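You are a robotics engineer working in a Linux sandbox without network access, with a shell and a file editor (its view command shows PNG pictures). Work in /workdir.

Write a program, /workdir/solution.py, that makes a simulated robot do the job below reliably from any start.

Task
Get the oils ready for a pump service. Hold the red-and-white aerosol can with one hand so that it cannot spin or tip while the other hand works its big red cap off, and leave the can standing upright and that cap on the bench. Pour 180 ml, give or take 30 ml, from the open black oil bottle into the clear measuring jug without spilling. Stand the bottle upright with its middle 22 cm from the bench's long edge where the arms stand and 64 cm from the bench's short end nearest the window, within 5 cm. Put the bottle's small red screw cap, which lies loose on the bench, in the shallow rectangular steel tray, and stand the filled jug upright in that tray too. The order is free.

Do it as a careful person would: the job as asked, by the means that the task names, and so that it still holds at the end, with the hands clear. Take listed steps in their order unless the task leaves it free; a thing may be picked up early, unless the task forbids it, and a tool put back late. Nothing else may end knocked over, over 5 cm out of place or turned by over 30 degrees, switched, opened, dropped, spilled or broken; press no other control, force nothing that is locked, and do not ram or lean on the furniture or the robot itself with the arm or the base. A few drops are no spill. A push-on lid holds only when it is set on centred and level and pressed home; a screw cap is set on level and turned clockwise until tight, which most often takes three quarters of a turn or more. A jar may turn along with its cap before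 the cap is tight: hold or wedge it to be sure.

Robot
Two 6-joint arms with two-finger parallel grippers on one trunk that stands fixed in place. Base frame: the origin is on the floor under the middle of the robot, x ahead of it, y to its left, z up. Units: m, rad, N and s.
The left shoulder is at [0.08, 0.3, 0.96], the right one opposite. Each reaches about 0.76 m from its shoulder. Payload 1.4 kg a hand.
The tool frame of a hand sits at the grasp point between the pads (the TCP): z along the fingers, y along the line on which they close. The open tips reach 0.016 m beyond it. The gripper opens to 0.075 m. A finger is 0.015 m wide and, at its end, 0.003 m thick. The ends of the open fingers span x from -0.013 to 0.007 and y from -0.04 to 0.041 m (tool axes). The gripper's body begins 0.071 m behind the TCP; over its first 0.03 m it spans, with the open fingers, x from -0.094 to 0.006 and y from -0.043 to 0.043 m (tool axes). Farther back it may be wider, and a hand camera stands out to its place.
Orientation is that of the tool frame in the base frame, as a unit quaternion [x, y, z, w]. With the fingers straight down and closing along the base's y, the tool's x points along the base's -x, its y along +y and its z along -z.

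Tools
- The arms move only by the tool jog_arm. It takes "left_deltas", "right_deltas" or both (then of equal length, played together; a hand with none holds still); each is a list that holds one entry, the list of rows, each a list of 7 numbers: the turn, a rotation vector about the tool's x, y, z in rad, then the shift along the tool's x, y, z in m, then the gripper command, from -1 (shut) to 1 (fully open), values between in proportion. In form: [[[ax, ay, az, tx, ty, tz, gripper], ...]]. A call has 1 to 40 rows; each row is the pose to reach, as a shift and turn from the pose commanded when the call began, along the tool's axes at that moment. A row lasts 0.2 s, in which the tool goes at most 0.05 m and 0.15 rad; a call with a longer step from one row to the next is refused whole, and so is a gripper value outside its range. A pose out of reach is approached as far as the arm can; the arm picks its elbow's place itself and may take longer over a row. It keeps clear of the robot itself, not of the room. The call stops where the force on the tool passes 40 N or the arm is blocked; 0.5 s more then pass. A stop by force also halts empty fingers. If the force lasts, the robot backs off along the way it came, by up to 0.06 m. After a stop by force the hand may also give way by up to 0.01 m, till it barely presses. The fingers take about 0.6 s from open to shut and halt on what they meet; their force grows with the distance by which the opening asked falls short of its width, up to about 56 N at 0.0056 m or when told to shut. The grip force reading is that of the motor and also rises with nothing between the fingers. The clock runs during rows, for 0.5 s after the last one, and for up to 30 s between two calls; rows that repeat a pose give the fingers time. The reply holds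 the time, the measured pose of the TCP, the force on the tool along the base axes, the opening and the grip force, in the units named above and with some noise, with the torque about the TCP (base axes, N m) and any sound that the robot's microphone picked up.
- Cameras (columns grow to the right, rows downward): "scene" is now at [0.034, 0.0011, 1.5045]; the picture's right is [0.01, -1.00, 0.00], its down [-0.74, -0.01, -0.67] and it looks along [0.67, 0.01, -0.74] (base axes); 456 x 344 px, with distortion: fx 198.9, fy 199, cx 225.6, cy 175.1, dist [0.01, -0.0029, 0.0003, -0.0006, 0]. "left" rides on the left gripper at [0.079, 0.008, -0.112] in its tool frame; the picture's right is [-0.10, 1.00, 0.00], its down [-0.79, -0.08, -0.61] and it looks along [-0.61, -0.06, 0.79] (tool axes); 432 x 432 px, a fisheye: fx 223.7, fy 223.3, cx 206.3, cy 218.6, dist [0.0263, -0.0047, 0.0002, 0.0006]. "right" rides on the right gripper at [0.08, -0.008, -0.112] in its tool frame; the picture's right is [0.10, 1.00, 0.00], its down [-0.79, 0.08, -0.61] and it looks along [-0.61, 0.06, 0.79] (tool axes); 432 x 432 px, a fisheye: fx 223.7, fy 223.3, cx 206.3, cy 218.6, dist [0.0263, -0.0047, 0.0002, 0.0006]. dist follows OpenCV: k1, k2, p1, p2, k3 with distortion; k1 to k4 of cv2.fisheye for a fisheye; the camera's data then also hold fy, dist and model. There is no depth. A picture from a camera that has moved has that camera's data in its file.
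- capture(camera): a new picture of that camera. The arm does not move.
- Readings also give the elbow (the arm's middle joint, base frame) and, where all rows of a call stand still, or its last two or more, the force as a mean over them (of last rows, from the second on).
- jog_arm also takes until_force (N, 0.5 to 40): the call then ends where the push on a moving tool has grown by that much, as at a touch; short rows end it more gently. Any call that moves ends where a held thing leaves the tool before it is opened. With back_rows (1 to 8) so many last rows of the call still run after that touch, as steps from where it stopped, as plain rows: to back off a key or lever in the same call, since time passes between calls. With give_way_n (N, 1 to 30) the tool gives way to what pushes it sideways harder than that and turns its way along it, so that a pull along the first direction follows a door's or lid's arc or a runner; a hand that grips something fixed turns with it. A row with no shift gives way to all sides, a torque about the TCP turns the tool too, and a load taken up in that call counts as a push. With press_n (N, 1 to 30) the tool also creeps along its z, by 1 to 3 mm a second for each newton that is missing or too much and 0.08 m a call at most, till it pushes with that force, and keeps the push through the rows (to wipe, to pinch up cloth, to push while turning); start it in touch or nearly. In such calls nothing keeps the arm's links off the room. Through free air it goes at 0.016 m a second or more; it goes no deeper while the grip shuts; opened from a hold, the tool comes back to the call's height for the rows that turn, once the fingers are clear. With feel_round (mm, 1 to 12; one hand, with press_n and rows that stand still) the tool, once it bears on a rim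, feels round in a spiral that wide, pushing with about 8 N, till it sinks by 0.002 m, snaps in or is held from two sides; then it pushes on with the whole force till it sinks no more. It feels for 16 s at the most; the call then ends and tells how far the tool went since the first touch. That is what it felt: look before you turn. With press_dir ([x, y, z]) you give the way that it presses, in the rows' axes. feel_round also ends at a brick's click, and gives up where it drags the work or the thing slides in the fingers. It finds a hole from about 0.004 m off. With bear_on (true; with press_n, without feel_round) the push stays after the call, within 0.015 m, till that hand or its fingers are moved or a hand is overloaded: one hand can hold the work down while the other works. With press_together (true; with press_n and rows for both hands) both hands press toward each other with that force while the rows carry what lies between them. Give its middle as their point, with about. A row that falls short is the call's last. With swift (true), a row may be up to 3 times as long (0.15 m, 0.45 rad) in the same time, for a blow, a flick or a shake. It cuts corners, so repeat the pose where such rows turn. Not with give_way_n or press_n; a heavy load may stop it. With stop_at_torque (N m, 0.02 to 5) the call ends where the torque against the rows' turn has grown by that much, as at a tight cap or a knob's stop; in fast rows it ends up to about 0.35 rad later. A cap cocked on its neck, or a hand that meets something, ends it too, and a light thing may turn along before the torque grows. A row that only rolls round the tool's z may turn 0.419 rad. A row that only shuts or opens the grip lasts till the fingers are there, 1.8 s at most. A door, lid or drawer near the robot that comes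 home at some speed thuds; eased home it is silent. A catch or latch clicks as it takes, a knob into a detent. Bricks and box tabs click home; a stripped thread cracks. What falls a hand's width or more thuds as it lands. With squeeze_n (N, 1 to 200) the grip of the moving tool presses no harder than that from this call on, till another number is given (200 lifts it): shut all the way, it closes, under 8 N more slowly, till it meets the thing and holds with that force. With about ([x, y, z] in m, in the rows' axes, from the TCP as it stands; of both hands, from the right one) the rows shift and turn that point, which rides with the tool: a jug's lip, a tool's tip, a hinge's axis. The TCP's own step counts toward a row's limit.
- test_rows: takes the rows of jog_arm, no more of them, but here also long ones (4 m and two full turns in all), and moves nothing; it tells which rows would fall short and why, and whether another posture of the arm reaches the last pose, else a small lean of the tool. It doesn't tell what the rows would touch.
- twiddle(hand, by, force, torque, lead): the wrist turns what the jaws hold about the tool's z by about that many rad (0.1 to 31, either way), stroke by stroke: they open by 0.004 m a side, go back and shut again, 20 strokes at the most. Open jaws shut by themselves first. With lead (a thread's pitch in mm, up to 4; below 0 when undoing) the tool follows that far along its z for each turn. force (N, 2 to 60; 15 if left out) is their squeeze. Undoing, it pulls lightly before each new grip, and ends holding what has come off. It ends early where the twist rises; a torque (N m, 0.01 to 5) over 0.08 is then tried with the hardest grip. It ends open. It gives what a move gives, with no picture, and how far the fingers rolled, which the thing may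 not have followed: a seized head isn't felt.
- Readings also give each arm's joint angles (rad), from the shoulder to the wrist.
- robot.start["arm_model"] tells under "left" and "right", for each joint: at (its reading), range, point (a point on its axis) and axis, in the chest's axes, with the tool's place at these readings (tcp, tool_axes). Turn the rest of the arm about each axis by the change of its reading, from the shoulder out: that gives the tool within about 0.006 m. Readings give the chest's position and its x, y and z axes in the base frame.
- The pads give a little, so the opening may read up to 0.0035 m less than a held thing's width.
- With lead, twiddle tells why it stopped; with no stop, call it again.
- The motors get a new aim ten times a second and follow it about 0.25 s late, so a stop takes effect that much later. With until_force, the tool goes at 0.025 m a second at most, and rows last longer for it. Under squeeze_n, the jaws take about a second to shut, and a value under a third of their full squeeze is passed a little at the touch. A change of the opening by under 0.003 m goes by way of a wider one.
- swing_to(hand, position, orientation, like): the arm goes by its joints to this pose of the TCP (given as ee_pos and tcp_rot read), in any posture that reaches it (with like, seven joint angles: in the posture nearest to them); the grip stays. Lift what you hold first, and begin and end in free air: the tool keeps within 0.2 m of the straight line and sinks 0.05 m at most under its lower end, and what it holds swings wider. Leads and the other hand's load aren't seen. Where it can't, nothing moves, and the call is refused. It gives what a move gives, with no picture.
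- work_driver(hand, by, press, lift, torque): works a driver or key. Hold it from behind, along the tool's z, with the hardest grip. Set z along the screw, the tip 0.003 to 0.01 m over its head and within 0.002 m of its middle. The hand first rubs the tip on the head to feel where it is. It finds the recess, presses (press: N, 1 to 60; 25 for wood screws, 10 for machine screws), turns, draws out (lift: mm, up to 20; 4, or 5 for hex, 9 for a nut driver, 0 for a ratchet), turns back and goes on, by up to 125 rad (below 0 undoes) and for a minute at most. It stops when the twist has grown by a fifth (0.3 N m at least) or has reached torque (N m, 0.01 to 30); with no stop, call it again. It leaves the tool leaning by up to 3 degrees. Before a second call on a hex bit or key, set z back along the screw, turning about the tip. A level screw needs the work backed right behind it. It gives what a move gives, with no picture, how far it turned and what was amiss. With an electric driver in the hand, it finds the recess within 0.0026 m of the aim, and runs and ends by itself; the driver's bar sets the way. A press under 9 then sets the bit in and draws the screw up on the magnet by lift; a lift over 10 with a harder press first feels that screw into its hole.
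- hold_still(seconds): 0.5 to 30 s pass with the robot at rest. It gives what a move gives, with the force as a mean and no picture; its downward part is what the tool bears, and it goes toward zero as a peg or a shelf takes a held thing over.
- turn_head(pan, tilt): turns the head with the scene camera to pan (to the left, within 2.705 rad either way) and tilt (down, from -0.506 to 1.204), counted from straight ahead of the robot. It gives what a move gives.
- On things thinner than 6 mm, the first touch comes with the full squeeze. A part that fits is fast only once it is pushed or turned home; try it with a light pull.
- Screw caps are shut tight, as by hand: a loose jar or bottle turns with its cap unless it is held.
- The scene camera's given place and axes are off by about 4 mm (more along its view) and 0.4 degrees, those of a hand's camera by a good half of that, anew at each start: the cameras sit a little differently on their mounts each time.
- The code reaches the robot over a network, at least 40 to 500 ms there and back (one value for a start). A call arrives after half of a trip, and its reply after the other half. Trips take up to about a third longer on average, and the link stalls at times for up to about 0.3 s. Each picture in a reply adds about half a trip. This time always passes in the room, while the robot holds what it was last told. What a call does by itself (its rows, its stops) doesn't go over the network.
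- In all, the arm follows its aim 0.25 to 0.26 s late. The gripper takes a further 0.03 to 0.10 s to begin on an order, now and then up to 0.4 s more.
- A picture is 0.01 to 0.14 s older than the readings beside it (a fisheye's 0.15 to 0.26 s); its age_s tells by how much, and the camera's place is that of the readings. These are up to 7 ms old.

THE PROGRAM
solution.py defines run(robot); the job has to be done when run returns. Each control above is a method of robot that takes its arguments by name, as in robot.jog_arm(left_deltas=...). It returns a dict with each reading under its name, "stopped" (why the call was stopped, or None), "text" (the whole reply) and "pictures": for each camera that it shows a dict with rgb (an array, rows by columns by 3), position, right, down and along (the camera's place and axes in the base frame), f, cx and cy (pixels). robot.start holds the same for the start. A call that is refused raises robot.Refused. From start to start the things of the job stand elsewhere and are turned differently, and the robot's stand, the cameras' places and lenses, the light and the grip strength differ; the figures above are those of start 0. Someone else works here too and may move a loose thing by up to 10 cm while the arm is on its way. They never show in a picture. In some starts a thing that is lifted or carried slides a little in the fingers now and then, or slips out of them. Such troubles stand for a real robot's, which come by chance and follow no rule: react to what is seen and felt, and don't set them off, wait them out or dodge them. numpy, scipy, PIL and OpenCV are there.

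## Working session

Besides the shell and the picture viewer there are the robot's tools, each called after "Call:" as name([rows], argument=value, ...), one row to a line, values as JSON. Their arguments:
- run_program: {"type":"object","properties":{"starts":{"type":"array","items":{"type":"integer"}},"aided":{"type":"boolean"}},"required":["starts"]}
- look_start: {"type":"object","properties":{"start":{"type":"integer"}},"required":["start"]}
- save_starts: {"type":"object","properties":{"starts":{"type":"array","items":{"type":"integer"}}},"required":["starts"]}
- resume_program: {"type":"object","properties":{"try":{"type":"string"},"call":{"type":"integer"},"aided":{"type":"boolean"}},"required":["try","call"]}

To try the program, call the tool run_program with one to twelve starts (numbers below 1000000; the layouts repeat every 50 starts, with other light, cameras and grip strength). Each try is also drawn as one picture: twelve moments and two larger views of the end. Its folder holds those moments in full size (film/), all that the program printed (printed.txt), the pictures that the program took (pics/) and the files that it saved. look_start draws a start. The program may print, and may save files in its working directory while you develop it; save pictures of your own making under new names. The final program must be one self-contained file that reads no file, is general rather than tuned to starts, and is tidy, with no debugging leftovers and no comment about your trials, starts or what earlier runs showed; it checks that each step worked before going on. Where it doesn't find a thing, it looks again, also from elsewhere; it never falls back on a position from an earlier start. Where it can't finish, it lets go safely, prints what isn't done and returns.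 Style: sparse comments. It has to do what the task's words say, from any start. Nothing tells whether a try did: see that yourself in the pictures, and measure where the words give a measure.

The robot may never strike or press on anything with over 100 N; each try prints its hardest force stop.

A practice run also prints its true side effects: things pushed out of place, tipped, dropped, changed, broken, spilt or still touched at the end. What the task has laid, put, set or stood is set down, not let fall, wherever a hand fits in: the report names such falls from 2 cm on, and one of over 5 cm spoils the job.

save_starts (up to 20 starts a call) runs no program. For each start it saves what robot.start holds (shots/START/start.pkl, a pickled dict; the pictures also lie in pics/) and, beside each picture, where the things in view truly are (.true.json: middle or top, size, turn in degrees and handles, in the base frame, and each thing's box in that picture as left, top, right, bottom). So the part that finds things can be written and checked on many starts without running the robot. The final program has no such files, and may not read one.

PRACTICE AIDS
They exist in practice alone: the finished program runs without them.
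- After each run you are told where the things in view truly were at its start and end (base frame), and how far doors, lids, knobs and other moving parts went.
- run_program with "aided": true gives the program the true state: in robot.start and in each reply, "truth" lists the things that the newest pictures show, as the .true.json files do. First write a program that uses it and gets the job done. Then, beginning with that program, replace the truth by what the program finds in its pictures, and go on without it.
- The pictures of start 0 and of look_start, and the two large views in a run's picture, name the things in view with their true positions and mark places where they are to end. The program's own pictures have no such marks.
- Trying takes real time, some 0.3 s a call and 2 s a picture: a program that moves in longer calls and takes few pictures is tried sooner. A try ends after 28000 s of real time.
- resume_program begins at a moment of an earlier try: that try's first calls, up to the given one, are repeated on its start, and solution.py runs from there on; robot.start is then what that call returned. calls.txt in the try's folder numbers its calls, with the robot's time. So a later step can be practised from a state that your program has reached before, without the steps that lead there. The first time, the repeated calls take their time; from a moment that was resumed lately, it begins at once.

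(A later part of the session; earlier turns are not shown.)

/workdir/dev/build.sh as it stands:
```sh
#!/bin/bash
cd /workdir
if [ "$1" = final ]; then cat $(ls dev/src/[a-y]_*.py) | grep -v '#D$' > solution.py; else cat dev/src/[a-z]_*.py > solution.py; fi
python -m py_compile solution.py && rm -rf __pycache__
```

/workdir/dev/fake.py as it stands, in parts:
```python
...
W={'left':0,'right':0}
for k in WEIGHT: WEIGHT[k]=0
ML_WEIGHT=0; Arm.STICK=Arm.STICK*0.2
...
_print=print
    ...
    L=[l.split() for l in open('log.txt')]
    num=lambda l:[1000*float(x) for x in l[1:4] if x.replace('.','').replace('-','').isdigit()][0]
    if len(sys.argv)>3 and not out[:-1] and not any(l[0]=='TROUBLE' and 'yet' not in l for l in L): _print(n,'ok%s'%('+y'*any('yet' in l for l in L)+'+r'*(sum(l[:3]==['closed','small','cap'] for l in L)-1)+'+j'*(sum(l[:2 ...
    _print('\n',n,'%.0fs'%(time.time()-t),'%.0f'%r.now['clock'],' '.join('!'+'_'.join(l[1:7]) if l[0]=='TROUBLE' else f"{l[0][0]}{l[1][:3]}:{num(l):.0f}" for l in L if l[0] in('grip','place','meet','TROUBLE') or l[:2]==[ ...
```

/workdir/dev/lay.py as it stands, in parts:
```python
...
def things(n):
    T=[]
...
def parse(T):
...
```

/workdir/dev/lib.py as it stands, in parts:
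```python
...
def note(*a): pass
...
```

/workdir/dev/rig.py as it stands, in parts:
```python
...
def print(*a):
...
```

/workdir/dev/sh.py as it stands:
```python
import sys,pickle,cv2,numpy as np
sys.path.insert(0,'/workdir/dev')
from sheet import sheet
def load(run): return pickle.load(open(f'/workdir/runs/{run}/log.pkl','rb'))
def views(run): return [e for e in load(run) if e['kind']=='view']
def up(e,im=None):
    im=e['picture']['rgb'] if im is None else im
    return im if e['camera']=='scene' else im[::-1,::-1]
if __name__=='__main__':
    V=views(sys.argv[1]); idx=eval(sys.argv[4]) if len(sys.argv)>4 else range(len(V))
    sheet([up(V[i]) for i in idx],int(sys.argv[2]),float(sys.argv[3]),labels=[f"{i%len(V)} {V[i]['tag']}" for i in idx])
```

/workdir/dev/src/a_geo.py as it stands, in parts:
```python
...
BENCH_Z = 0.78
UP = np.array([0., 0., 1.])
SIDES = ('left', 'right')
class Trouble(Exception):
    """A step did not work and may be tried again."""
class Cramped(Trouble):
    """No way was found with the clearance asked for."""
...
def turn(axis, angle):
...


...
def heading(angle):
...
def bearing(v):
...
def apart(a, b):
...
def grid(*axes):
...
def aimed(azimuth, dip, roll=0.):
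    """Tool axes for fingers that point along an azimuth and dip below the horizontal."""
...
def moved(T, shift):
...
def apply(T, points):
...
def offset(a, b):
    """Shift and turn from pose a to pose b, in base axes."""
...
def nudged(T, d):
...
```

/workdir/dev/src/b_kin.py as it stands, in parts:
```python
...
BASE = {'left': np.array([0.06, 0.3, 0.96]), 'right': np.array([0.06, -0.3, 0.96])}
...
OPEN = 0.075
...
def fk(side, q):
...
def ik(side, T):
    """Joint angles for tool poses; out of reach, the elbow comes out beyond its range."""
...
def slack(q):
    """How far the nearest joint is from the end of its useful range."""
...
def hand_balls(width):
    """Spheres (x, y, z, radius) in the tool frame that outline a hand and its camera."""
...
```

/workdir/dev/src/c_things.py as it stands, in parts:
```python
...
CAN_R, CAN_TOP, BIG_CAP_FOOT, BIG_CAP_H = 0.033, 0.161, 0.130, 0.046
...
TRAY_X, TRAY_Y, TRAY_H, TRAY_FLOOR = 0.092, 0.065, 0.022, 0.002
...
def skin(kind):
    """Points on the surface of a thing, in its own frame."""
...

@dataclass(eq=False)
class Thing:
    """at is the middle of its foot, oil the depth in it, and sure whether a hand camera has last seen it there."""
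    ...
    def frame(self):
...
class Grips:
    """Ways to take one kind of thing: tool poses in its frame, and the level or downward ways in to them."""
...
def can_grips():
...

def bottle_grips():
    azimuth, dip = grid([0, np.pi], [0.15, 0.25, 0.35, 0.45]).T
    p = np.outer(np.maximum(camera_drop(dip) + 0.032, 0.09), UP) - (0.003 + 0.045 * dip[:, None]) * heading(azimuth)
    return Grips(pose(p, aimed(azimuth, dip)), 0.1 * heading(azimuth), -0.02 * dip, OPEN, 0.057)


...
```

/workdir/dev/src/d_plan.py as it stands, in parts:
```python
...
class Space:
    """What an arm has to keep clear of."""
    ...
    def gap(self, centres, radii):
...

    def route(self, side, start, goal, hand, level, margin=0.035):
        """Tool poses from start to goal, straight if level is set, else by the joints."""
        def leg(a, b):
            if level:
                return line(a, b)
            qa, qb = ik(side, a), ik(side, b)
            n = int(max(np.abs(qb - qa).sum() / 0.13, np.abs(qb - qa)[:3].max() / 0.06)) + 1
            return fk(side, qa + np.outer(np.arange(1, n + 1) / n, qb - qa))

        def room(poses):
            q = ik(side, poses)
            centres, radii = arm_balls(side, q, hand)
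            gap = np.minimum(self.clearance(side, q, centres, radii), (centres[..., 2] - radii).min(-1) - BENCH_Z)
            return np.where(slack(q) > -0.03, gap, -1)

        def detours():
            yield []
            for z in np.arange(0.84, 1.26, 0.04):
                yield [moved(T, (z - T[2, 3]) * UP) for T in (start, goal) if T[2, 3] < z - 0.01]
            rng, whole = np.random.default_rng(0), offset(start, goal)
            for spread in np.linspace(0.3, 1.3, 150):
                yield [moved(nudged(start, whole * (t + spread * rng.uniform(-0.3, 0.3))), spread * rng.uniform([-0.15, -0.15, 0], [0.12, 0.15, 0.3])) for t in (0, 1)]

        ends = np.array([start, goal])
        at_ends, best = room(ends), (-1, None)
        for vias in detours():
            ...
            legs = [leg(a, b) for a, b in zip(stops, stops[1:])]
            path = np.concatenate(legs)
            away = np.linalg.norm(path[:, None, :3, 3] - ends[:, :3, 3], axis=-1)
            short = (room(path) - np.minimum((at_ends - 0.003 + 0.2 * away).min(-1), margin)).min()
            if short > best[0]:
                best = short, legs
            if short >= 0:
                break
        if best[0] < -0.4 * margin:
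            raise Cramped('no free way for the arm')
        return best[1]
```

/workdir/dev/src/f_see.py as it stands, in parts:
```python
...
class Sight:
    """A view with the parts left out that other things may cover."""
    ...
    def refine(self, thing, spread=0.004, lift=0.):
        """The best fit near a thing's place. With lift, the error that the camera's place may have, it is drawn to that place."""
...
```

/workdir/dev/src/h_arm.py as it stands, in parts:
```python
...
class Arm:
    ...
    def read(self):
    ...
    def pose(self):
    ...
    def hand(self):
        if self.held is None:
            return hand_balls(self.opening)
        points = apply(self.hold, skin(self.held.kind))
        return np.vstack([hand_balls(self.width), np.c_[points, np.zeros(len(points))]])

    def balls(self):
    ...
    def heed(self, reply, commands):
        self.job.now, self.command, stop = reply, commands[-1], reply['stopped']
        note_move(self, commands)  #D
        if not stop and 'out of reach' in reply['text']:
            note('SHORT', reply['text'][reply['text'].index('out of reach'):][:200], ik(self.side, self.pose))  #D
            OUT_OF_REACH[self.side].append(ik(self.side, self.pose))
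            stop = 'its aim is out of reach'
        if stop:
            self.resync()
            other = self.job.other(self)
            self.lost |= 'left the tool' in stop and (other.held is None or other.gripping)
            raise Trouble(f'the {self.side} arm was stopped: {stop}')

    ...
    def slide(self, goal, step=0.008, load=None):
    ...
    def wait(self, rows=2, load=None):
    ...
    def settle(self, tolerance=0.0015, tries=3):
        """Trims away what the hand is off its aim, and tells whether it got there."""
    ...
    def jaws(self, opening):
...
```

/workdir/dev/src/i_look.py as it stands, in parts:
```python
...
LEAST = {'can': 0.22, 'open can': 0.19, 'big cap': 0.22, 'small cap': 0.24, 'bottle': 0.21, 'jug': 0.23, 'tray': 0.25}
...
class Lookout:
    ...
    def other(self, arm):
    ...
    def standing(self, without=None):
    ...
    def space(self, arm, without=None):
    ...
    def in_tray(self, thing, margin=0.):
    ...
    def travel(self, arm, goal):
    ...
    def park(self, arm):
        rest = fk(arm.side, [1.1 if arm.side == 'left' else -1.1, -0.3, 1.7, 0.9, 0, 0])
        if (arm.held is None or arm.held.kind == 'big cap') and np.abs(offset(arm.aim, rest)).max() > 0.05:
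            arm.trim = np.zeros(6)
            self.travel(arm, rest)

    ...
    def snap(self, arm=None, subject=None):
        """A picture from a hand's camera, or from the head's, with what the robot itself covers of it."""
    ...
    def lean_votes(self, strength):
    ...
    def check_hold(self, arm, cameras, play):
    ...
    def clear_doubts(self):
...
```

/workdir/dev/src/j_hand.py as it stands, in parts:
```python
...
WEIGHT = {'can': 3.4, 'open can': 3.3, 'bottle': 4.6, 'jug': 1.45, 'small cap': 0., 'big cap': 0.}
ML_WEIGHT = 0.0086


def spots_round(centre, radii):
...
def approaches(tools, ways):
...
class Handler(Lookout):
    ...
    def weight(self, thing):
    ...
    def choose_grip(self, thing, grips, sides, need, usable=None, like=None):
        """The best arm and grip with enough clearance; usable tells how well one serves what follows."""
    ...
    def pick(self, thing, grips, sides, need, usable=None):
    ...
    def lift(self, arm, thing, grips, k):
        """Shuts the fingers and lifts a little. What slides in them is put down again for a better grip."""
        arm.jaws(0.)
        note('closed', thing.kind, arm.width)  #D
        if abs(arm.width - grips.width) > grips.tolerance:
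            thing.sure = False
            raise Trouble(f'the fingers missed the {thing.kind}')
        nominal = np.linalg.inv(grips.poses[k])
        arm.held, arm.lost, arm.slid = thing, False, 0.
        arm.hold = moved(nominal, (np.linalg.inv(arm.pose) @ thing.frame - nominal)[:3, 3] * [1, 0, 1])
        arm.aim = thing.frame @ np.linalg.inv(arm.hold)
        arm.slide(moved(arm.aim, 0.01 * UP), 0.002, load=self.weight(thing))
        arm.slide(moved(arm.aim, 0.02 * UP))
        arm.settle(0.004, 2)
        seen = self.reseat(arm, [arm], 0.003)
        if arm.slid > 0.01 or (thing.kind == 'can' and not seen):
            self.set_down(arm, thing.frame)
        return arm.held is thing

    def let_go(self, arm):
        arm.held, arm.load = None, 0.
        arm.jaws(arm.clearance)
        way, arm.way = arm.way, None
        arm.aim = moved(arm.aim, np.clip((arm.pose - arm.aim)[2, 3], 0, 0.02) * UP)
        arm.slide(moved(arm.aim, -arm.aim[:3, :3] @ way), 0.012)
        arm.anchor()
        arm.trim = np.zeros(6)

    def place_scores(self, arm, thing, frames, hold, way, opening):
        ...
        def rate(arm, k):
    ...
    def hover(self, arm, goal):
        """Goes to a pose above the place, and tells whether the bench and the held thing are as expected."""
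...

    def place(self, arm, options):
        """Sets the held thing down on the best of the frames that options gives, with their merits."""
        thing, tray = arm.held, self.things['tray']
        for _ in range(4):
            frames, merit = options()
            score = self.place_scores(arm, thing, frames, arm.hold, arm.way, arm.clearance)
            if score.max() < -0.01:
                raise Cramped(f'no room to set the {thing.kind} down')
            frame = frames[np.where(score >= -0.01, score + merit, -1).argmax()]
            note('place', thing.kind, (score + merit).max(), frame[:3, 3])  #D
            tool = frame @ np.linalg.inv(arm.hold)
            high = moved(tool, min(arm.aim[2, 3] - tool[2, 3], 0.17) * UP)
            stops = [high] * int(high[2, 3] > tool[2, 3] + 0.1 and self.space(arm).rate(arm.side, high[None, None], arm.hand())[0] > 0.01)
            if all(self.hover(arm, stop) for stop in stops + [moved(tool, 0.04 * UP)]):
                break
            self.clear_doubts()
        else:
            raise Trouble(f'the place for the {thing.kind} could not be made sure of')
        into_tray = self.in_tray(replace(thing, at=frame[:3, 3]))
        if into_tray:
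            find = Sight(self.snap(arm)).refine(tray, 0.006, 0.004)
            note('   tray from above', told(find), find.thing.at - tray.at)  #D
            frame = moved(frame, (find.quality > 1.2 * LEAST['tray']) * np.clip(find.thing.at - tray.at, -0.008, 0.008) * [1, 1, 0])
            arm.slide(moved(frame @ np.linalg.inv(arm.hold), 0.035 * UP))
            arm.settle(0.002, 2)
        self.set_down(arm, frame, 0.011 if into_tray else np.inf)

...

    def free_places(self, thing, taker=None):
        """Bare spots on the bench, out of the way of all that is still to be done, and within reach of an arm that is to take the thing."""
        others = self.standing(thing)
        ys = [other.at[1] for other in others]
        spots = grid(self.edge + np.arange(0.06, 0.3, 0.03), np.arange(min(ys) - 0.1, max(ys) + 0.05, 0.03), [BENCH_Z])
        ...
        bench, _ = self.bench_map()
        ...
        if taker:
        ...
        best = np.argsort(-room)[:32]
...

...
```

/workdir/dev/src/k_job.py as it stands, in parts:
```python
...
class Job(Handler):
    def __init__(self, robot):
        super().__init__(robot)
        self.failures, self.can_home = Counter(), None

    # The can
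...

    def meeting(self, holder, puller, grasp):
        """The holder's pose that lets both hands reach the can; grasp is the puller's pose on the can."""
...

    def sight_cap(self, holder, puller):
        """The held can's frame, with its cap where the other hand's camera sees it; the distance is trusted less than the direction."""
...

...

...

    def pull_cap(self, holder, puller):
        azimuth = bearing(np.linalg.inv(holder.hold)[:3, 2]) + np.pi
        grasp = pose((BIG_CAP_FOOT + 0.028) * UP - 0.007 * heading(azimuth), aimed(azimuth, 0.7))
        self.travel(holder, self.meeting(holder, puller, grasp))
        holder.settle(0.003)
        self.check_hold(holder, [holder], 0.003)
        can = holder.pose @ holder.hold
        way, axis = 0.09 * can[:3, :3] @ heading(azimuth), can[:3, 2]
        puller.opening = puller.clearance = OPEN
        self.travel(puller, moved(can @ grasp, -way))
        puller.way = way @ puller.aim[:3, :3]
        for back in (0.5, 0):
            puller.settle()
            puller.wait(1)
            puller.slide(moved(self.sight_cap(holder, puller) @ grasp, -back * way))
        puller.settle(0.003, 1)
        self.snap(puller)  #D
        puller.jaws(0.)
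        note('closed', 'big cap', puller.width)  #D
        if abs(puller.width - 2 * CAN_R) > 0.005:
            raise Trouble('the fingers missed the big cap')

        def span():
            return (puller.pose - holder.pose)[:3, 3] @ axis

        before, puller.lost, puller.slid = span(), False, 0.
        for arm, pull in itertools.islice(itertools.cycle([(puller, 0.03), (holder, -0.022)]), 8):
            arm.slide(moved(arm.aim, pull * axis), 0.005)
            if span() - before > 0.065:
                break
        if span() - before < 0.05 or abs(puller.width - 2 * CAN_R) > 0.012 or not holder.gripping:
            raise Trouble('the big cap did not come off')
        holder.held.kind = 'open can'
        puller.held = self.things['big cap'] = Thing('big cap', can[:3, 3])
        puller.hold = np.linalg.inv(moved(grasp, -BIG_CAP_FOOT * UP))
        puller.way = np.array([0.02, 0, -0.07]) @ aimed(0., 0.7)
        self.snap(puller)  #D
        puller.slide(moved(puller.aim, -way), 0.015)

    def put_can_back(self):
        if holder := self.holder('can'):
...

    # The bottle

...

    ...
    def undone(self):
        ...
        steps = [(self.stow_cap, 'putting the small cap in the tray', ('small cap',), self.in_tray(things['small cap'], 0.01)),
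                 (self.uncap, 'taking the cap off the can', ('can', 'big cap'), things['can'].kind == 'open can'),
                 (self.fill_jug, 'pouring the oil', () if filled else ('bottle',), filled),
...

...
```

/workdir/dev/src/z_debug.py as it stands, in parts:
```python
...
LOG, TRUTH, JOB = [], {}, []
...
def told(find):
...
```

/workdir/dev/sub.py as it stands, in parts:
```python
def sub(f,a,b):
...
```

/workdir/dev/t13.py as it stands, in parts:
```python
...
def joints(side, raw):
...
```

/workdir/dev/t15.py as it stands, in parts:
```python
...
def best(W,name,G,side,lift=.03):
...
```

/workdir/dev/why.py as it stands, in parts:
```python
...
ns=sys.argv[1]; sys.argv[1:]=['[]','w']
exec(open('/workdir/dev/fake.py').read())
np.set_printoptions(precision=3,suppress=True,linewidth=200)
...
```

View /workdir/runs/030_start23/film.png

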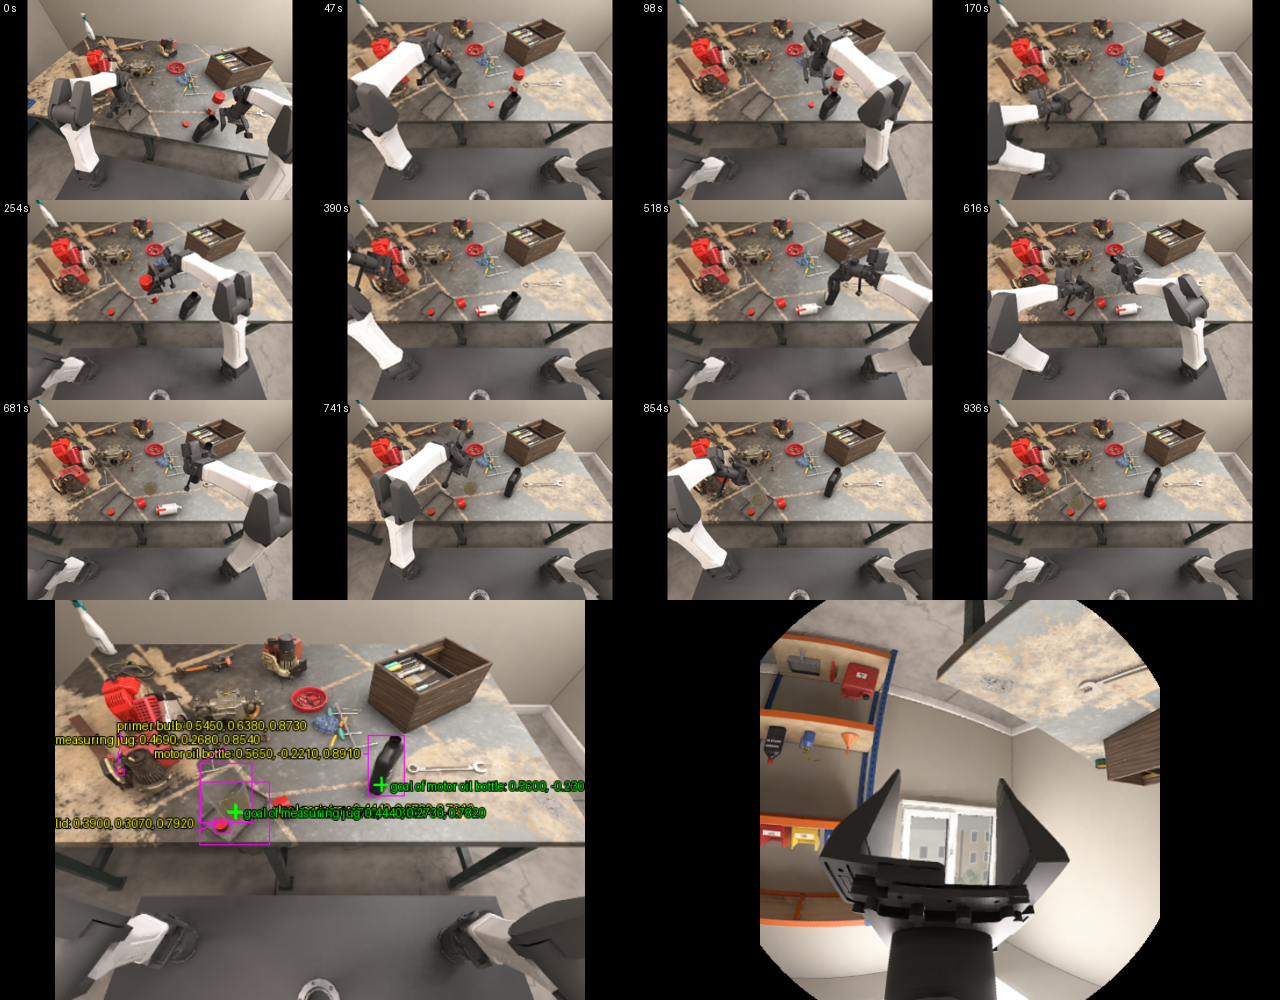

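```bash
cd /workdir && export OMP_NUM_THREADS=1 OPENBLAS_NUM_THREADS=1; cat > dev/st1.py <<'E'
exec(open('/workdir/dev/lib.py').read())
from lay import things,parse
np.set_printoptions(precision=2)
def capgrip(az,dip): return pose((BIG_CAP_FOOT+.028)*UP-.007*heading(az),aimed(az,dip))
# hand-to-hand clearance by relative azimuth
G=can_grips()
for k in (0,2):
    hb=hand_balls(.065); c=apply(G.poses[k],hb[:,:3]); S=Space([], (c,hb[:,3])); pb=hand_balls(OPEN)
    print('holder dip',[.14,.22,.3][k],G.poses[k,2,3].round(3))
    for dip in (.3,.5,.7,.9,1.1,1.3):
        az=np.radians(np.arange(60,181,15)); T=capgrip(az,dip+0*az)
        print('  ',dip,(1e3*S.gap(apply(T,pb[:,:3]),pb[:,3])).round(0),'can',round(1e3*Space([Thing('open can',np.zeros(3))]).gap(apply(T[:1],pb[-5:,:3]),pb[-5:,3])[0]))
E
python dev/st1.py
```

```text
holder dip 0.14 0.103
   0.3 [-4. -6. -6. -3.  0.  2. -1. -1.  7.] can 79
   0.5 [-3. -2. -4. -3. -2.  2. -4. -0.  8.] can 81
   0.7 [-1. -5. -4. -3. -1.  1. -6.  2.  8.] can 84
   0.9 [-4. -1. -5. -2.  0. -1. -5.  2.  6.] can 88
   1.1 [-4. -2. -2. -2. -0. -4. -2. -0.  6.] can 91
   1.3 [-6. -1. -4. -5. -5. -6. -5. -2.  5.] can 96
holder dip 0.3 0.085
   0.3 [-1. -3. -1. -4. -2. -3. -6.  4. 13.] can 79
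   0.5 [ 1. -2. -1. -1. -5. -3. -3.  3. 11.] can 81
   0.7 [-4. -5. -2. -1. -3. -3. -1.  1. 10.] can 84
   0.9 [-6. -2. -4. -4. -3. -6. -4.  0. 10.] can 88
   1.1 [-4. -5. -2. -4. -3. -1. -7. -5.  4.] can 91
   1.3 [-5. -4. -1. -3. -3. -0. -5. -2. -1.] can 96
```

```bash
cd /workdir && export OMP_NUM_THREADS=1 OPENBLAS_NUM_THREADS=1; cat > dev/st2.py <<'E'
exec(open('/workdir/dev/lib.py').read()); exec(open('/workdir/dev/src/j_hand.py').read())
from lay import things,parse
def capgrip(az,dip): return pose((BIG_CAP_FOOT+.028)*UP-.007*heading(az),aimed(az,dip))
G=can_grips()
def study(T,can,edge):
    far=np.max([t.at for t in T+[can]],0); cl=[Thing('clutter', np.array([far[0] + 0.17, 0, BENCH_Z])), Thing('clutter', np.array([0, far[1] + 0.2, BENCH_Z]), np.pi / 2)]
    S=Space(T+cl); hold=np.linalg.inv(G.poses[1]); pts=apply(hold,skin('can')); hand=np.vstack([hand_balls(.065),np.c_[pts,np.zeros(len(pts))]])
    x,y,az=grid(edge+np.arange(.05,.26,.025),np.arange(-.3,.16,.03),np.arange(1.1,2.2,.15)).T
    F=pose(np.c_[x,y,0*x+BENCH_Z],turn(2,az)); H=F@G.poses[1]
    sh=S.rate('right',H[:,None],hand,.04); sp=[]
    ok=sh>.008
    for dip in (.45,.7,.95):
        P=F[ok]@capgrip(np.pi,dip); sp.append(S.rate('left',np.stack([moved(P,.09*F[ok,:3,0]),P,moved(P,.08*UP)],1),hand_balls(OPEN),.04))
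    sp=np.array(sp); s=np.minimum(sh[ok],sp.max(0)); H=H[ok]; F=F[ok]; dips=sp.argmax(0)
    good=np.argsort(-s)[:60]; good=good[s[good]>.008]
    if not len(good): return 'none %.0f'%(1e3*s.max())
    gs=S.rate('right',approaches(can.frame@G.poses[1::3],G.ways[1::3]),hand_balls(OPEN)); best=(-1,)
    for k in np.argsort(-gs)[:10]:
        if gs[k]<.008: break
        A=can.frame@G.poses[1::3][k]; d=offset(A,H[good]); P=moved(nudged(A,d[:,None]*np.linspace(0,1,9)[1:,None]),.018*UP)
        r=np.minimum(np.minimum(S.rate('right',P,hand,.04),s[good]),gs[k]); m=np.minimum(r,.025)-.03*np.linalg.norm(d[:,:3],axis=1); i=m.argmax()
        if m[i]>best[0]: best=m[i],r[i],F[good[i]],np.linalg.norm(d[i,:3]),dips[good[i]]
    if best[0]==-1: return 'nogrip (st %.0f)'%(1e3*s.max())
    return '%3.0f (%.2f %5.2f) az%.1f d%.2f p%d st%.0f'%(1e3*best[1],best[2][0,3]-edge,best[2][1,3],bearing(best[2][:3,0]),best[3],best[4],1e3*s.max())
for n in eval(sys.argv[1]):
    L=parse(things(n)); mkT=lambda k,kind=None:Thing(kind or k,np.r_[L[k][:2],BENCH_Z],L[k][2]*(k!='can'))
    can=mkT('can'); goal=np.array([L['edge']+.22,L['end']+.64,BENCH_Z])
    a=study([mkT('bottle'),mkT('jug'),mkT('tray')],can,L['edge'])
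    b=study([Thing('bottle',goal,0.),Thing('jug',mkT('tray').at,L['tray'][2]),mkT('tray')],can,L['edge'])
    print(n,'%.2f'%apart(can.at,goal),a.ljust(40),'|',b,flush=True)
E
(python dev/st2.py "range(0,20)" > /tmp/a.txt & python dev/st2.py "range(20,40)" > /tmp/b.txt; wait); cat /tmp/a.txt /tmp/b.txt
```

```text
0 0.21 -28 (0.08  0.06) az1.4 d0.43 p1 st40     |  32 (0.08 -0.18) az1.6 d0.20 p0 st40
1 0.14  31 (0.05 -0.12) az1.7 d0.03 p2 st40     |  36 (0.08 -0.12) az1.4 d0.00 p0 st40
2 0.13  30 (0.08 -0.18) az1.6 d0.07 p0 st40     |  26 (0.08 -0.18) az1.6 d0.07 p0 st40
3 0.12  19 (0.05 -0.18) az1.6 d0.13 p0 st32     |  35 (0.05 -0.21) az1.4 d0.11 p0 st40
4 0.04 none -1                                  | nogrip (st 39)
5 0.14  27 (0.08 -0.12) az1.7 d0.19 p1 st36     |  30 (0.05 -0.21) az1.4 d0.13 p0 st40
6 0.19  12 (0.05 -0.12) az1.7 d0.05 p1 st12     |  34 (0.05 -0.18) az1.6 d0.03 p0 st40
7 0.14  33 (0.08 -0.18) az1.6 d0.01 p0 st40     |  36 (0.05 -0.18) az1.4 d0.04 p0 st40
8 0.13  26 (0.05 -0.18) az1.6 d0.05 p0 st36     |  25 (0.08 -0.21) az1.4 d0.02 p0 st40
9 0.16 none -0                                  |  37 (0.05 -0.15) az1.4 d0.20 p0 st40
10 0.06  35 (0.08 -0.15) az1.6 d0.10 p0 st40     | -15 (0.05 -0.15) az1.2 d0.13 p0 st40
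11 0.21 -15 (0.05  0.03) az1.7 d0.40 p0 st40     |  26 (0.08 -0.18) az1.6 d0.19 p0 st40
12 0.19 nogrip (st 19)                           | nogrip (st 40)
13 0.11 -32 (0.05  0.09) az2.1 d0.35 p1 st14     |  22 (0.05 -0.15) az1.4 d0.16 p0 st40
14 0.19  35 (0.05 -0.21) az1.4 d0.03 p0 st40     |  36 (0.05 -0.12) az1.4 d0.12 p0 st40
15 0.16  37 (0.08 -0.15) az1.4 d0.05 p0 st40     |  37 (0.05 -0.15) az1.4 d0.05 p0 st40
16 0.18 none -22                                 |  34 (0.05 -0.18) az1.6 d0.01 p0 st40
17 0.15  35 (0.05 -0.21) az1.4 d0.06 p0 st40     |  35 (0.05 -0.21) az1.4 d0.06 p0 st40
18 0.19  24 (0.05 -0.09) az1.2 d0.13 p1 st40     |  24 (0.05 -0.15) az1.2 d0.07 p0 st40
19 0.10  33 (0.05 -0.21) az1.4 d0.09 p0 st40     |  11 (0.05 -0.18) az1.2 d0.10 p0 st40
20 0.19   4 (0.05  0.09) az1.4 d0.34 p1 st11     |  34 (0.05 -0.18) az1.6 d0.08 p0 st40
21 0.11  33 (0.10 -0.12) az1.7 d0.02 p1 st40     | nogrip (st 40)
22 0.18  34 (0.05 -0.15) az1.6 d0.01 p1 st40     |  34 (0.05 -0.15) az1.2 d0.01 p0 st40
23 0.03  11 (0.15 -0.03) az1.8 d0.24 p1 st34     | nogrip (st 40)
24 0.21  13 (0.05 -0.12) az1.7 d0.25 p1 st13     |  27 (0.05 -0.15) az1.4 d0.22 p0 st40
25 0.17 none -19                                 |  26 (0.05 -0.21) az1.4 d0.07 p0 st40
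26 0.24 -26 (0.05  0.03) az1.4 d0.36 p1 st30     |  34 (0.05 -0.18) az1.6 d0.16 p0 st40
27 0.11 -28 (0.05  0.15) az1.6 d0.40 p1 st17     |  26 (0.05 -0.18) az1.6 d0.14 p0 st40
28 0.13  34 (0.05 -0.18) az1.6 d0.10 p0 st39     |  26 (0.08 -0.18) az1.6 d0.09 p0 st40
29 0.21 none 1                                   |  31 (0.08 -0.21) az1.4 d0.21 p0 st40
30 0.15  27 (0.08 -0.15) az1.6 d0.01 p1 st40     |  27 (0.08 -0.12) az1.2 d0.04 p0 st40
31 0.12  31 (0.05 -0.12) az1.7 d0.17 p2 st33     |  26 (0.05 -0.15) az1.2 d0.15 p0 st40
32 0.19  28 (0.05 -0.15) az1.6 d0.17 p0 st37     |  30 (0.05 -0.15) az1.6 d0.17 p0 st39
33 0.08  34 (0.05 -0.18) az1.6 d0.13 p0 st40     | -10 (0.08 -0.18) az1.6 d0.11 p0 st40
34 0.18  13 (0.05 -0.06) az1.8 d0.24 p1 st13     |  34 (0.05 -0.18) az1.6 d0.13 p0 st40
35 0.19  35 (0.05 -0.21) az1.4 d0.08 p0 st40     |  37 (0.05 -0.15) az1.4 d0.13 p0 st40
36 0.17 -10 (0.05  0.06) az1.6 d0.35 p0 st40     |  30 (0.05 -0.15) az1.6 d0.14 p0 st40
37 0.22 -16 (0.05 -0.00) az1.2 d0.43 p1 st26     |  31 (0.08 -0.21) az1.4 d0.21 p0 st40
38 0.19 -23 (0.05 -0.00) az1.2 d0.37 p1 st38     |  35 (0.05 -0.21) az1.4 d0.17 p0 st40
39 0.17  35 (0.05 -0.15) az1.6 d0.00 p1 st37     |  35 (0.05 -0.15) az1.6 d0.00 p0 st40
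```

```bash
cd /workdir && cp -r dev/src /tmp/src_030 && cat > /tmp/e.py <<'E'
import sys; sys.path.insert(0,'dev'); from sub import sub
s=open('dev/src/k_job.py').read()
a=s.index('    def meeting(self'); b=s.index('    def sight_cap')
s=s[:a]+'''    def pull_room(self, side, frames, grasps):
        """For each frame of the can and each grasp on its cap, the room that a hand has to come in and pull."""
        pulls, axes = frames[:, None] @ grasps.poses, frames[:, None, :3, 2]
        paths = np.stack([moved(pulls, -grasps.ways @ np.swapaxes(frames[:, :3, :3], 1, 2)), pulls, moved(pulls, 0.1 * axes)], 2).reshape(-1, 3, 4, 4)
        score = Space(self.standing(self.things['can']) + self.clutter).rate(side, paths, hand_balls(OPEN))
        return np.where(slack(ik(side, paths)).min(1) > 0.15, score, -1).reshape(pulls.shape[:2])

    def meetings(self, holder, hold, *places):
        """Frames on a grid of x, y, z and lean at which both hands reach the can, and the room that they have there."""
        sign, grip = -np.sign(BASE[holder.side][1]), np.linalg.inv(hold)
        x, y, z, lean, azimuth = grid(*places, np.arange(1.25, 2.05, 0.15)).T
        frames = pose(np.c_[x, sign * y, z], turn(2, sign * azimuth) @ turn(1, lean) @ turn(2, -bearing(grip[:3, 2])))
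        frames = frames[slack(ik(holder.side, frames @ grip)) > 0.2]
        score = self.space(holder, self.things['can']).rate(holder.side, frames[:, None] @ grip, laden('can', hold, 2 * CAN_R))
        frames, score = frames[score > 0.005], score[score > 0.005]
        score = np.minimum(score, self.pull_room(self.other(holder).side, frames, cap_grasps(hold)).max(1, initial=-1))
        return frames[score > 0.005], score[score > 0.005]

    def bench_meetings(self, holder, hold, start):
        """Places where the can stands while its cap is pulled, and to which a straight way leads just above the bench."""
        frames, score = self.meetings(holder, hold, self.edge + np.arange(0.05, 0.21, 0.025), np.arange(-0.24, 0.1, 0.03), [BENCH_Z], [0])
        steps = offset(start, moved(frames @ np.linalg.inv(hold), CARRY * UP))
        paths = nudged(start, steps[:, None] * np.linspace(0, 1, 9)[1:, None])
        score = np.minimum(score, self.space(holder, self.things['can']).rate(holder.side, paths, laden('can', hold, 2 * CAN_R)))
        merit = np.minimum(score, 0.03) - 0.03 * np.linalg.norm(steps[:, :3], axis=1) - 0.2 * np.maximum(self.edge + 0.08 - frames[:, 0, 3], 0)
        return frames[score > 0.008], merit[score > 0.008]

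    def present_can(self, holder):
        """Stands the held can where the other hand reaches its cap; with no such place, holds it above the things."""
        def places():
            return self.bench_meetings(holder, holder.hold, holder.aim)

        if len(places()[0]):
            return self.lower(holder, self.bring(holder, places))
        frames, score = self.meetings(holder, holder.hold, np.arange(0.26, 0.5, 0.04), [-0.14, -0.08, -0.02, 0.04], np.arange(0.87, 1.08, 0.04), [0.15, 0.3, 0.45])
        if not len(frames):
            raise Cramped('no room for both hands at the can')
        score -= 0.1 * np.maximum(self.edge + 0.06 - frames[:, 0, 3], 0) + 0.04 * frames[:, 2, 3] - 0.02 * frames[:, 2, 2]
        note('meet', score.max(), frames[score.argmax(), :3, 3])  #D
        self.travel(holder, frames[score.argmax()] @ np.linalg.inv(holder.hold))
        holder.settle(0.003)
        self.check_hold(holder, [holder], 0.003)

'''+s[b:]
a=s.index('    def pull_cap'); b=s.index('    # The bottle')
s=s[:a]+'''    def pull_cap(self, holder, puller):
        can, grasps, rest = holder.pose @ holder.hold, cap_grasps(holder.hold), holder.aim
        k = (self.pull_room(puller.side, can[None], grasps)[0] + grasps.merit).argmax()
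        grasp, way, axis = grasps.poses[k], can[:3, :3] @ grasps.ways[k], can[:3, 2]
        puller.opening = puller.clearance = OPEN
        self.travel(puller, moved(can @ grasp, -way))
        puller.way = way @ puller.aim[:3, :3]
        for back in (0.5, 0):
            puller.settle()
            puller.wait(1)
            puller.slide(moved(self.sight_cap(holder, puller) @ grasp, -back * way))
        puller.settle(0.003, 1)
        self.snap(puller)  #D
        puller.jaws(0.)
        note('closed', 'big cap', puller.width)  #D
        if abs(puller.width - grasps.width) > grasps.tolerance:
            raise Trouble('the fingers missed the big cap')

        def span():
            return (puller.pose - holder.pose)[:3, 3] @ axis

        before, puller.lost, puller.slid = span(), False, 0.
        for _ in range(5):
            puller.slide(moved(puller.aim, 0.03 * axis), 0.005)
            holder.slide(moved(holder.aim, -0.02 * axis) if span() - before < 0.015 else rest, 0.005)
            if span() - before > 0.06:
                break
        if span() - before < 0.05 or abs(puller.width - grasps.width) > 0.012 or not holder.gripping:
            raise Trouble('the big cap did not come off')
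        holder.held.kind = 'open can'
        puller.held = self.things['big cap'] = Thing('big cap', can[:3, 3])
        puller.hold = np.linalg.inv(moved(grasp, -BIG_CAP_FOOT * UP))
        puller.way = (0.02 * grasps.ways[k] / np.linalg.norm(way) - 0.07 * UP) @ grasp[:3, :3]
        self.snap(puller)  #D
        puller.slide(moved(puller.aim, -way), 0.015)

    def put_can_back(self):
        if holder := self.holder('can'):
            self.park(self.other(holder))
            self.place(holder, self.can_places)
            self.park(holder)

    def take_can(self, need):
        """Waits for the other steps to clear the bench, unless the can itself is in the bottle's way."""
        can, grips, sides = self.things['can'], can_grips(), ('right', 'left')

        def usable(arm, k):
            return self.bench_meetings(arm, np.linalg.inv(grips.poses[k]), moved(can.frame @ grips.poses[k], CARRY * UP))[1].max(initial=-1) + 0.012

        self.clear_doubts()
        on_bench = self.choose_grip(can, grips, sides, need + 0.004, usable)
        if not on_bench and not self.failures[self.uncap] and apart(can.at, self.goal) > 0.1:
            raise Cramped('no room to pull the cap on the bench yet')
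        return self.pick(can, grips, sides, need, on_bench and usable)

    def uncap(self, need):
        can = self.things['can']
        if can.kind == 'can':
            self.put_can_back()
            holder = self.take_can(need)
            if self.can_home is None:
                self.can_home = can.at.copy()
            self.present_can(holder)
            self.pull_cap(holder, self.other(holder))
        if puller := self.holder('big cap'):
            self.place(puller, lambda: self.free_places(self.things['big cap']))
            self.park(puller)
        self.put_can_back()

'''+s[b:]
open('dev/src/k_job.py','w').write(s)
sub('c_things.py','''def bottle_grips():''','''def cap_grasps(hold):
    """Grasps on the big cap from the side opposite the hand that holds the can."""
    azimuth, dip = grid([bearing(np.linalg.inv(hold)[:3, 2]) + np.pi], [0.5, 0.7]).T
    return Grips(pose((BIG_CAP_FOOT + 0.028) * UP - 0.007 * heading(azimuth), aimed(azimuth, dip)), 0.09 * heading(azimuth), 0.01 * dip, OPEN, 2 * CAN_R)


def bottle_grips():''')
sub('c_things.py','''@dataclass(eq=False)''','''def laden(kind, hold, width):
    """Spheres in the tool frame that outline a hand with a thing in it."""
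    points = apply(hold, skin(kind))
    return np.vstack([hand_balls(width), np.c_[points, np.zeros(len(points))]])


@dataclass(eq=False)''')
sub('h_arm.py','''        if self.held is None:
            return hand_balls(self.opening)
        points = apply(self.hold, skin(self.held.kind))
        return np.vstack([hand_balls(self.width), np.c_[points, np.zeros(len(points))]])
''','''        return hand_balls(self.opening) if self.held is None else laden(self.held.kind, self.hold, self.width)
''')
sub('h_arm.py','''        if not stop and 'out of reach' in reply['text']:
            note('SHORT', reply['text'][reply['text'].index('out of reach'):][:200], ik(self.side, self.pose))  #D
''','''        'out of reach' in reply['text'] and note('SHORT', reply['text'][reply['text'].index('out of reach'):][:150], ik(self.side, self.pose))  #D
        if not stop and 'out of reach' in reply['text'] and np.linalg.norm(offset(self.pose, self.aim)[:3]) > 0.015:
''')
sub('j_hand.py','''ML_WEIGHT = 0.0086
''','''ML_WEIGHT = 0.0086
CARRY = 0.02
''')
sub('j_hand.py','''        arm.slide(moved(arm.aim, 0.01 * UP), 0.002, load=self.weight(thing))
        arm.slide(moved(arm.aim, 0.02 * UP))
        arm.settle(0.004, 2)
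        seen =''','''        self.heave(arm)
        seen =''')
sub('j_hand.py','''    def let_go(self, arm):''','''    def heave(self, arm):
        arm.slide(moved(arm.aim, 0.01 * UP), 0.002, load=self.weight(arm.held))
        arm.slide(moved(arm.aim, (CARRY - 0.01) * UP), 0.005)
        arm.settle(0.004, 2)

    def let_go(self, arm):''')
s=open('dev/src/j_hand.py').read()
a=s.index('    def place(self'); b=s.index('    def free_places')
s=s[:a]+'''    def bring(self, arm, options):
        """Carries the held thing to just above the best of the frames that options gives, with their merits; gives that frame."""
        thing = arm.held
        if self.weight(thing) and not arm.load:
            self.heave(arm)
        for _ in range(4):
            frames, merit = options()
            score = self.place_scores(arm, thing, frames, arm.hold, arm.way, arm.clearance)
            if score.max(initial=-1) < -0.01:
                raise Cramped(f'no room to set the {thing.kind} down')
            frame = frames[np.where(score >= -0.01, score + merit, -1).argmax()]
            note('place', thing.kind, (score + merit).max(), frame[:3, 3])  #D
            tool = frame @ np.linalg.inv(arm.hold)
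            high = moved(tool, min(arm.aim[2, 3] - tool[2, 3], 0.17) * UP)
            stops = [high] * int(high[2, 3] > tool[2, 3] + 0.1 and self.space(arm).rate(arm.side, high[None, None], arm.hand())[0] > 0.01)
            rim = (TRAY_H - TRAY_FLOOR) * self.in_tray(replace(thing, at=frame[:3, 3]))
            if all(self.hover(arm, stop) for stop in stops + [moved(tool, (CARRY + rim) * UP)]):
                return frame
            self.clear_doubts()
        raise Trouble(f'the place for the {thing.kind} could not be made sure of')

    def place(self, arm, options):
        frame, tray = self.bring(arm, options), self.things['tray']
        into_tray = self.in_tray(replace(arm.held, at=frame[:3, 3]))
        if into_tray:
            find = Sight(self.snap(arm)).refine(tray, 0.006, 0.004)
            note('   tray from above', told(find), find.thing.at - tray.at)  #D
            frame = moved(frame, (find.quality > 1.2 * LEAST['tray']) * np.clip(find.thing.at - tray.at, -0.008, 0.008) * [1, 1, 0])
            arm.slide(moved(frame @ np.linalg.inv(arm.hold), 0.035 * UP))
            arm.settle(0.002, 2)
        self.set_down(arm, frame, 0.011 if into_tray else np.inf)

    def lower(self, arm, frame, most=np.inf):
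        """Lowers the held thing onto a frame until it stands, which may be no more than a given height too high."""
        thing, tool = arm.held, frame @ np.linalg.inv(arm.hold)
        arm.slide(moved(tool, 0.012 * UP))
        arm.settle(0.002, 2 * (most == np.inf))
        arm.slide(moved(tool, -0.003 * UP), 0.004)
        arm.wait(3, load=0.)
        self.snap(arm)  #D
        # With its load no longer allowed for, the hand sinks below its aim unless the thing stands.
        while (arm.aim - arm.pose)[2, 3] > 0.004 and (tool - arm.aim)[2, 3] < arm.slid + 0.02:
            note('DEEPER')  #D
            arm.slide(moved(arm.aim, -0.008 * UP), 0.004)
        if not -0.008 < (arm.pose - arm.aim)[2, 3] < most:
            arm.slide(moved(tool, 0.045 * UP), 0.004, load=self.weight(thing))
            raise Trouble(f'the {thing.kind} did not come to stand')

    def set_down(self, arm, frame, most=np.inf):
        thing = arm.held
        self.lower(arm, frame, most)
        thing.at, thing.yaw, thing.sure = frame[:3, 3].copy(), bearing(frame[:3, 0]), True
        if thing.kind == 'jug':
            self.lean_votes(0.5)
        self.let_go(arm)
        self.snap(arm)  #D

'''+s[b:]
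open('dev/src/j_hand.py','w').write(s)
sub('d_plan.py','''    def route(self, side, start, goal, hand, level, margin=0.035):
        """Tool poses from start to goal, straight if level is set, else by the joints."""
        def leg(a, b):
            if level:''','''    def route(self, side, start, goal, hand, carrying):
        """Tool poses from start to goal: straight and as low as may be when carrying, else by the joints."""
        margin, lowest = (0.022, 0.012) if carrying else (0.035, 0.035)

        def leg(a, b):
            if carrying:''')
sub('d_plan.py','''(centres[..., 2] - radii).min(-1) - BENCH_Z)
''','''((centres[..., 2] - radii).min(-1) - BENCH_Z) * margin / lowest)
''')
sub('d_plan.py','''            for z in np.arange(0.84, 1.26, 0.04):
                yield [moved(T, (z - T[2, 3]) * UP) for T in (start, goal) if T[2, 3] < z - 0.01]
            rng, whole = np.random.default_rng(0), offset(start, goal)
''','''            rng, whole = np.random.default_rng(0), offset(start, goal)
            for shift in grid([-0.03, 0.03, -0.06, 0.06, -0.1, 0.1], [0, 1, 2] if carrying else []):
                yield [moved(nudged(start, whole / 2), shift[0] * heading(bearing(whole) + np.pi / 4 * (1 + shift[1])))]
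            for z in np.arange(min(start[2, 3], goal[2, 3]) + lowest, 1.26, lowest):
                yield [moved(T, (z - T[2, 3]) * UP) for T in (start, goal) if T[2, 3] < z - 0.005]
''')
sub('d_plan.py','''        if best[0] < -0.4 * margin:''','''        if best[0] < -0.014:''')
sub('i_look.py','''        if (arm.held is None or arm.held.kind == 'big cap') and np.abs''','''        if arm.held is None and np.abs''')
E
python /tmp/e.py && cat dev/sub.py && dev/build.sh
```

```text
def sub(f,a,b):
    p='/workdir/dev/src/'+f; s=open(p).read(); assert s.count(a)==1,(f,a,s.count(a)); open(p,'w').write(s.replace(a,b))
```

```bash
cd /workdir && export OMP_NUM_THREADS=1 OPENBLAS_NUM_THREADS=1; cat > /tmp/e.py <<'E'
import sys; sys.path.insert(0,'dev'); from sub import sub
sub('d_plan.py','''            for shift in grid([-0.03, 0.03, -0.06, 0.06, -0.1, 0.1], [0, 1, 2] if carrying else []):
                yield [moved(nudged(start, whole / 2), shift[0] * heading(bearing(whole) + np.pi / 4 * (1 + shift[1])))]
''','''            for aside in [-0.03, 0.03, -0.06, 0.06, -0.1, 0.1] * carrying:
                yield [moved(nudged(start, whole / 2), aside * heading(bearing(whole) + np.pi / 2))]
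''')
sub('k_job.py','''        self.failures, self.can_home = Counter(), None
''','''        self.failures, self.can_home, self.can_away = Counter(), None, False
''')
sub('k_job.py','''            self.place(holder, self.can_places)
''','''            self.place(holder, self.can_places)
            self.can_away = False
''')
sub('k_job.py','''            if self.can_home is None:
                self.can_home = can.at.copy()
''','''            self.can_home, self.can_away = can.at.copy() if self.can_home is None else self.can_home, True
''')
sub('k_job.py','''            self.park(puller)
        self.put_can_back()
''','''            self.park(puller)
        if self.can_away and not self.holder('can'):
            self.pick(can, can_grips(), SIDES[::-1], need, self.usable(can, can_grips(), self.can_places, 0.02))
        self.put_can_back()
''')
sub('k_job.py','''can_grips(), ('right', 'left')
''','''can_grips(), SIDES[::-1]
''')
sub('k_job.py','''things['can'].kind == 'open can'),''','''things['can'].kind == 'open can' and not self.can_away),''')
s=open('dev/fake.py').read()
s=s.replace("WEIGHT[k]=0","WEIGHT[k]*=1e-5")
s=s.replace("    num=lambda","""    top={}
    for e in LOG:
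        if e['kind']=='move' and e['held']:
            k=e['held'][-3:]+('N' if e['held']=='bottle' and np.linalg.inv(e['hold'])[2,3]>.19 else ''); top[k]=max(top.get(k,0),(fk(e['side'],e['commands'])@e['hold'])[:,2,3].max()-BENCH_Z)
    tops=' '.join('%s%.0f'%(k,1e3*v) for k,v in top.items() if k in('can','jug','tleN'))+' '+''.join({'stow_cap':'c','uncap':'U','fill_jug':'F','stand_bottle':'b','stow_jug':'j'}[l[1]] for l in L if l[0]=='==')+' %.0fs'%(time.time()-t)
    num=lambda""")
s=s.replace("""end='; ',flush=True); continue""","""tops,flush=True); continue""")
s=s.replace("""_print('\\n',n,""","""_print(n,tops,""")
open('dev/fake.py','w').write(s)
E
python /tmp/e.py && dev/build.sh && (timeout 560 python dev/fake.py "range(0,10)" a q > /tmp/a.txt 2>&1 & timeout 560 python dev/fake.py "range(20,30)" b q > /tmp/b.txt 2>&1; wait); cat /tmp/a.txt /tmp/b.txt | cut -c1-400
```

```text
0 ok+y tleN21 jug57 can21 cUFbjU 24s
1 ok can21 tleN21 jug57 cUFbj 11s
2 ok can21 jug57 cUFbj 9s
3 can21 tleN21 jug57 cUUUUUUFbj 76s 76s 567 gsma:19 gsma:19 gsma:19 psma:9 gcan:22 gcan:22 gcan:22 !no_room_to_set_the_can pcan:39 gcan:21 gcan:21 gcan:21 !no_room_to_set_the_can pcan:39 gcan:21 gcan:21 gcan:21 !no_room_to_set_the_can pcan:39 gcan:21 gcan:21 gcan:21 !no_room_to_set_the_can pcan:39 gcan:21 gcan:21 gcan:21 !no_room_to_set_the_can pcan:39 gcan:21 gcan:21 gcan:21 !no_room_to_set_the_c
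4 ok+y+r can89 jug57 cUFbcj 13s
5 ok can21 tleN21 jug57 cUFbj 11s
6 ok can21 tleN22 jug57 cUFbj 11s
7 ok can21 tleN21 jug57 cUFbj 8s
8 ok can21 tleN21 jug57 cUFbj 6s
9 ok+y tleN21 jug57 can21 cUFbjU 18s
20 ok+y jug57 can21 cUFbcjU 13s
21 ok can21 tleN21 jug57 cUFbj 8s
22 ok can21 jug57 cUFbj 8s
23 can121 tleN21 jug57 cUUFbj 27s 27s 463 gsma:24 gsma:24 gsma:24 psma:8 gcan:16 gcan:16 gcan:16 !no_room_to_set_the_can pcan:40 gcan:22 gcan:22 gcan:22 pcan:9 pbig:13 pope:39 gbot:11 gbot:40 gbot:40 pbot:32 gbot:34 gbot:34 ppla:105 pbot:4 gjug:40 gjug:40 pjug:17
24 ok+y+r jug57 can21 cUFbcjU 16s
25 ok+y tleN21 jug57 can21 cUFbcjU 13s
26 ok+y jug57 can21 cUFbjU 11s
27 ok+y jug57 can21 cUFbcjU 16s
28 ok can21 tleN21 jug69 cUFbj 13s
29 ok+y+r tleN21 jug57 can21 cUFbcjU 16s
```

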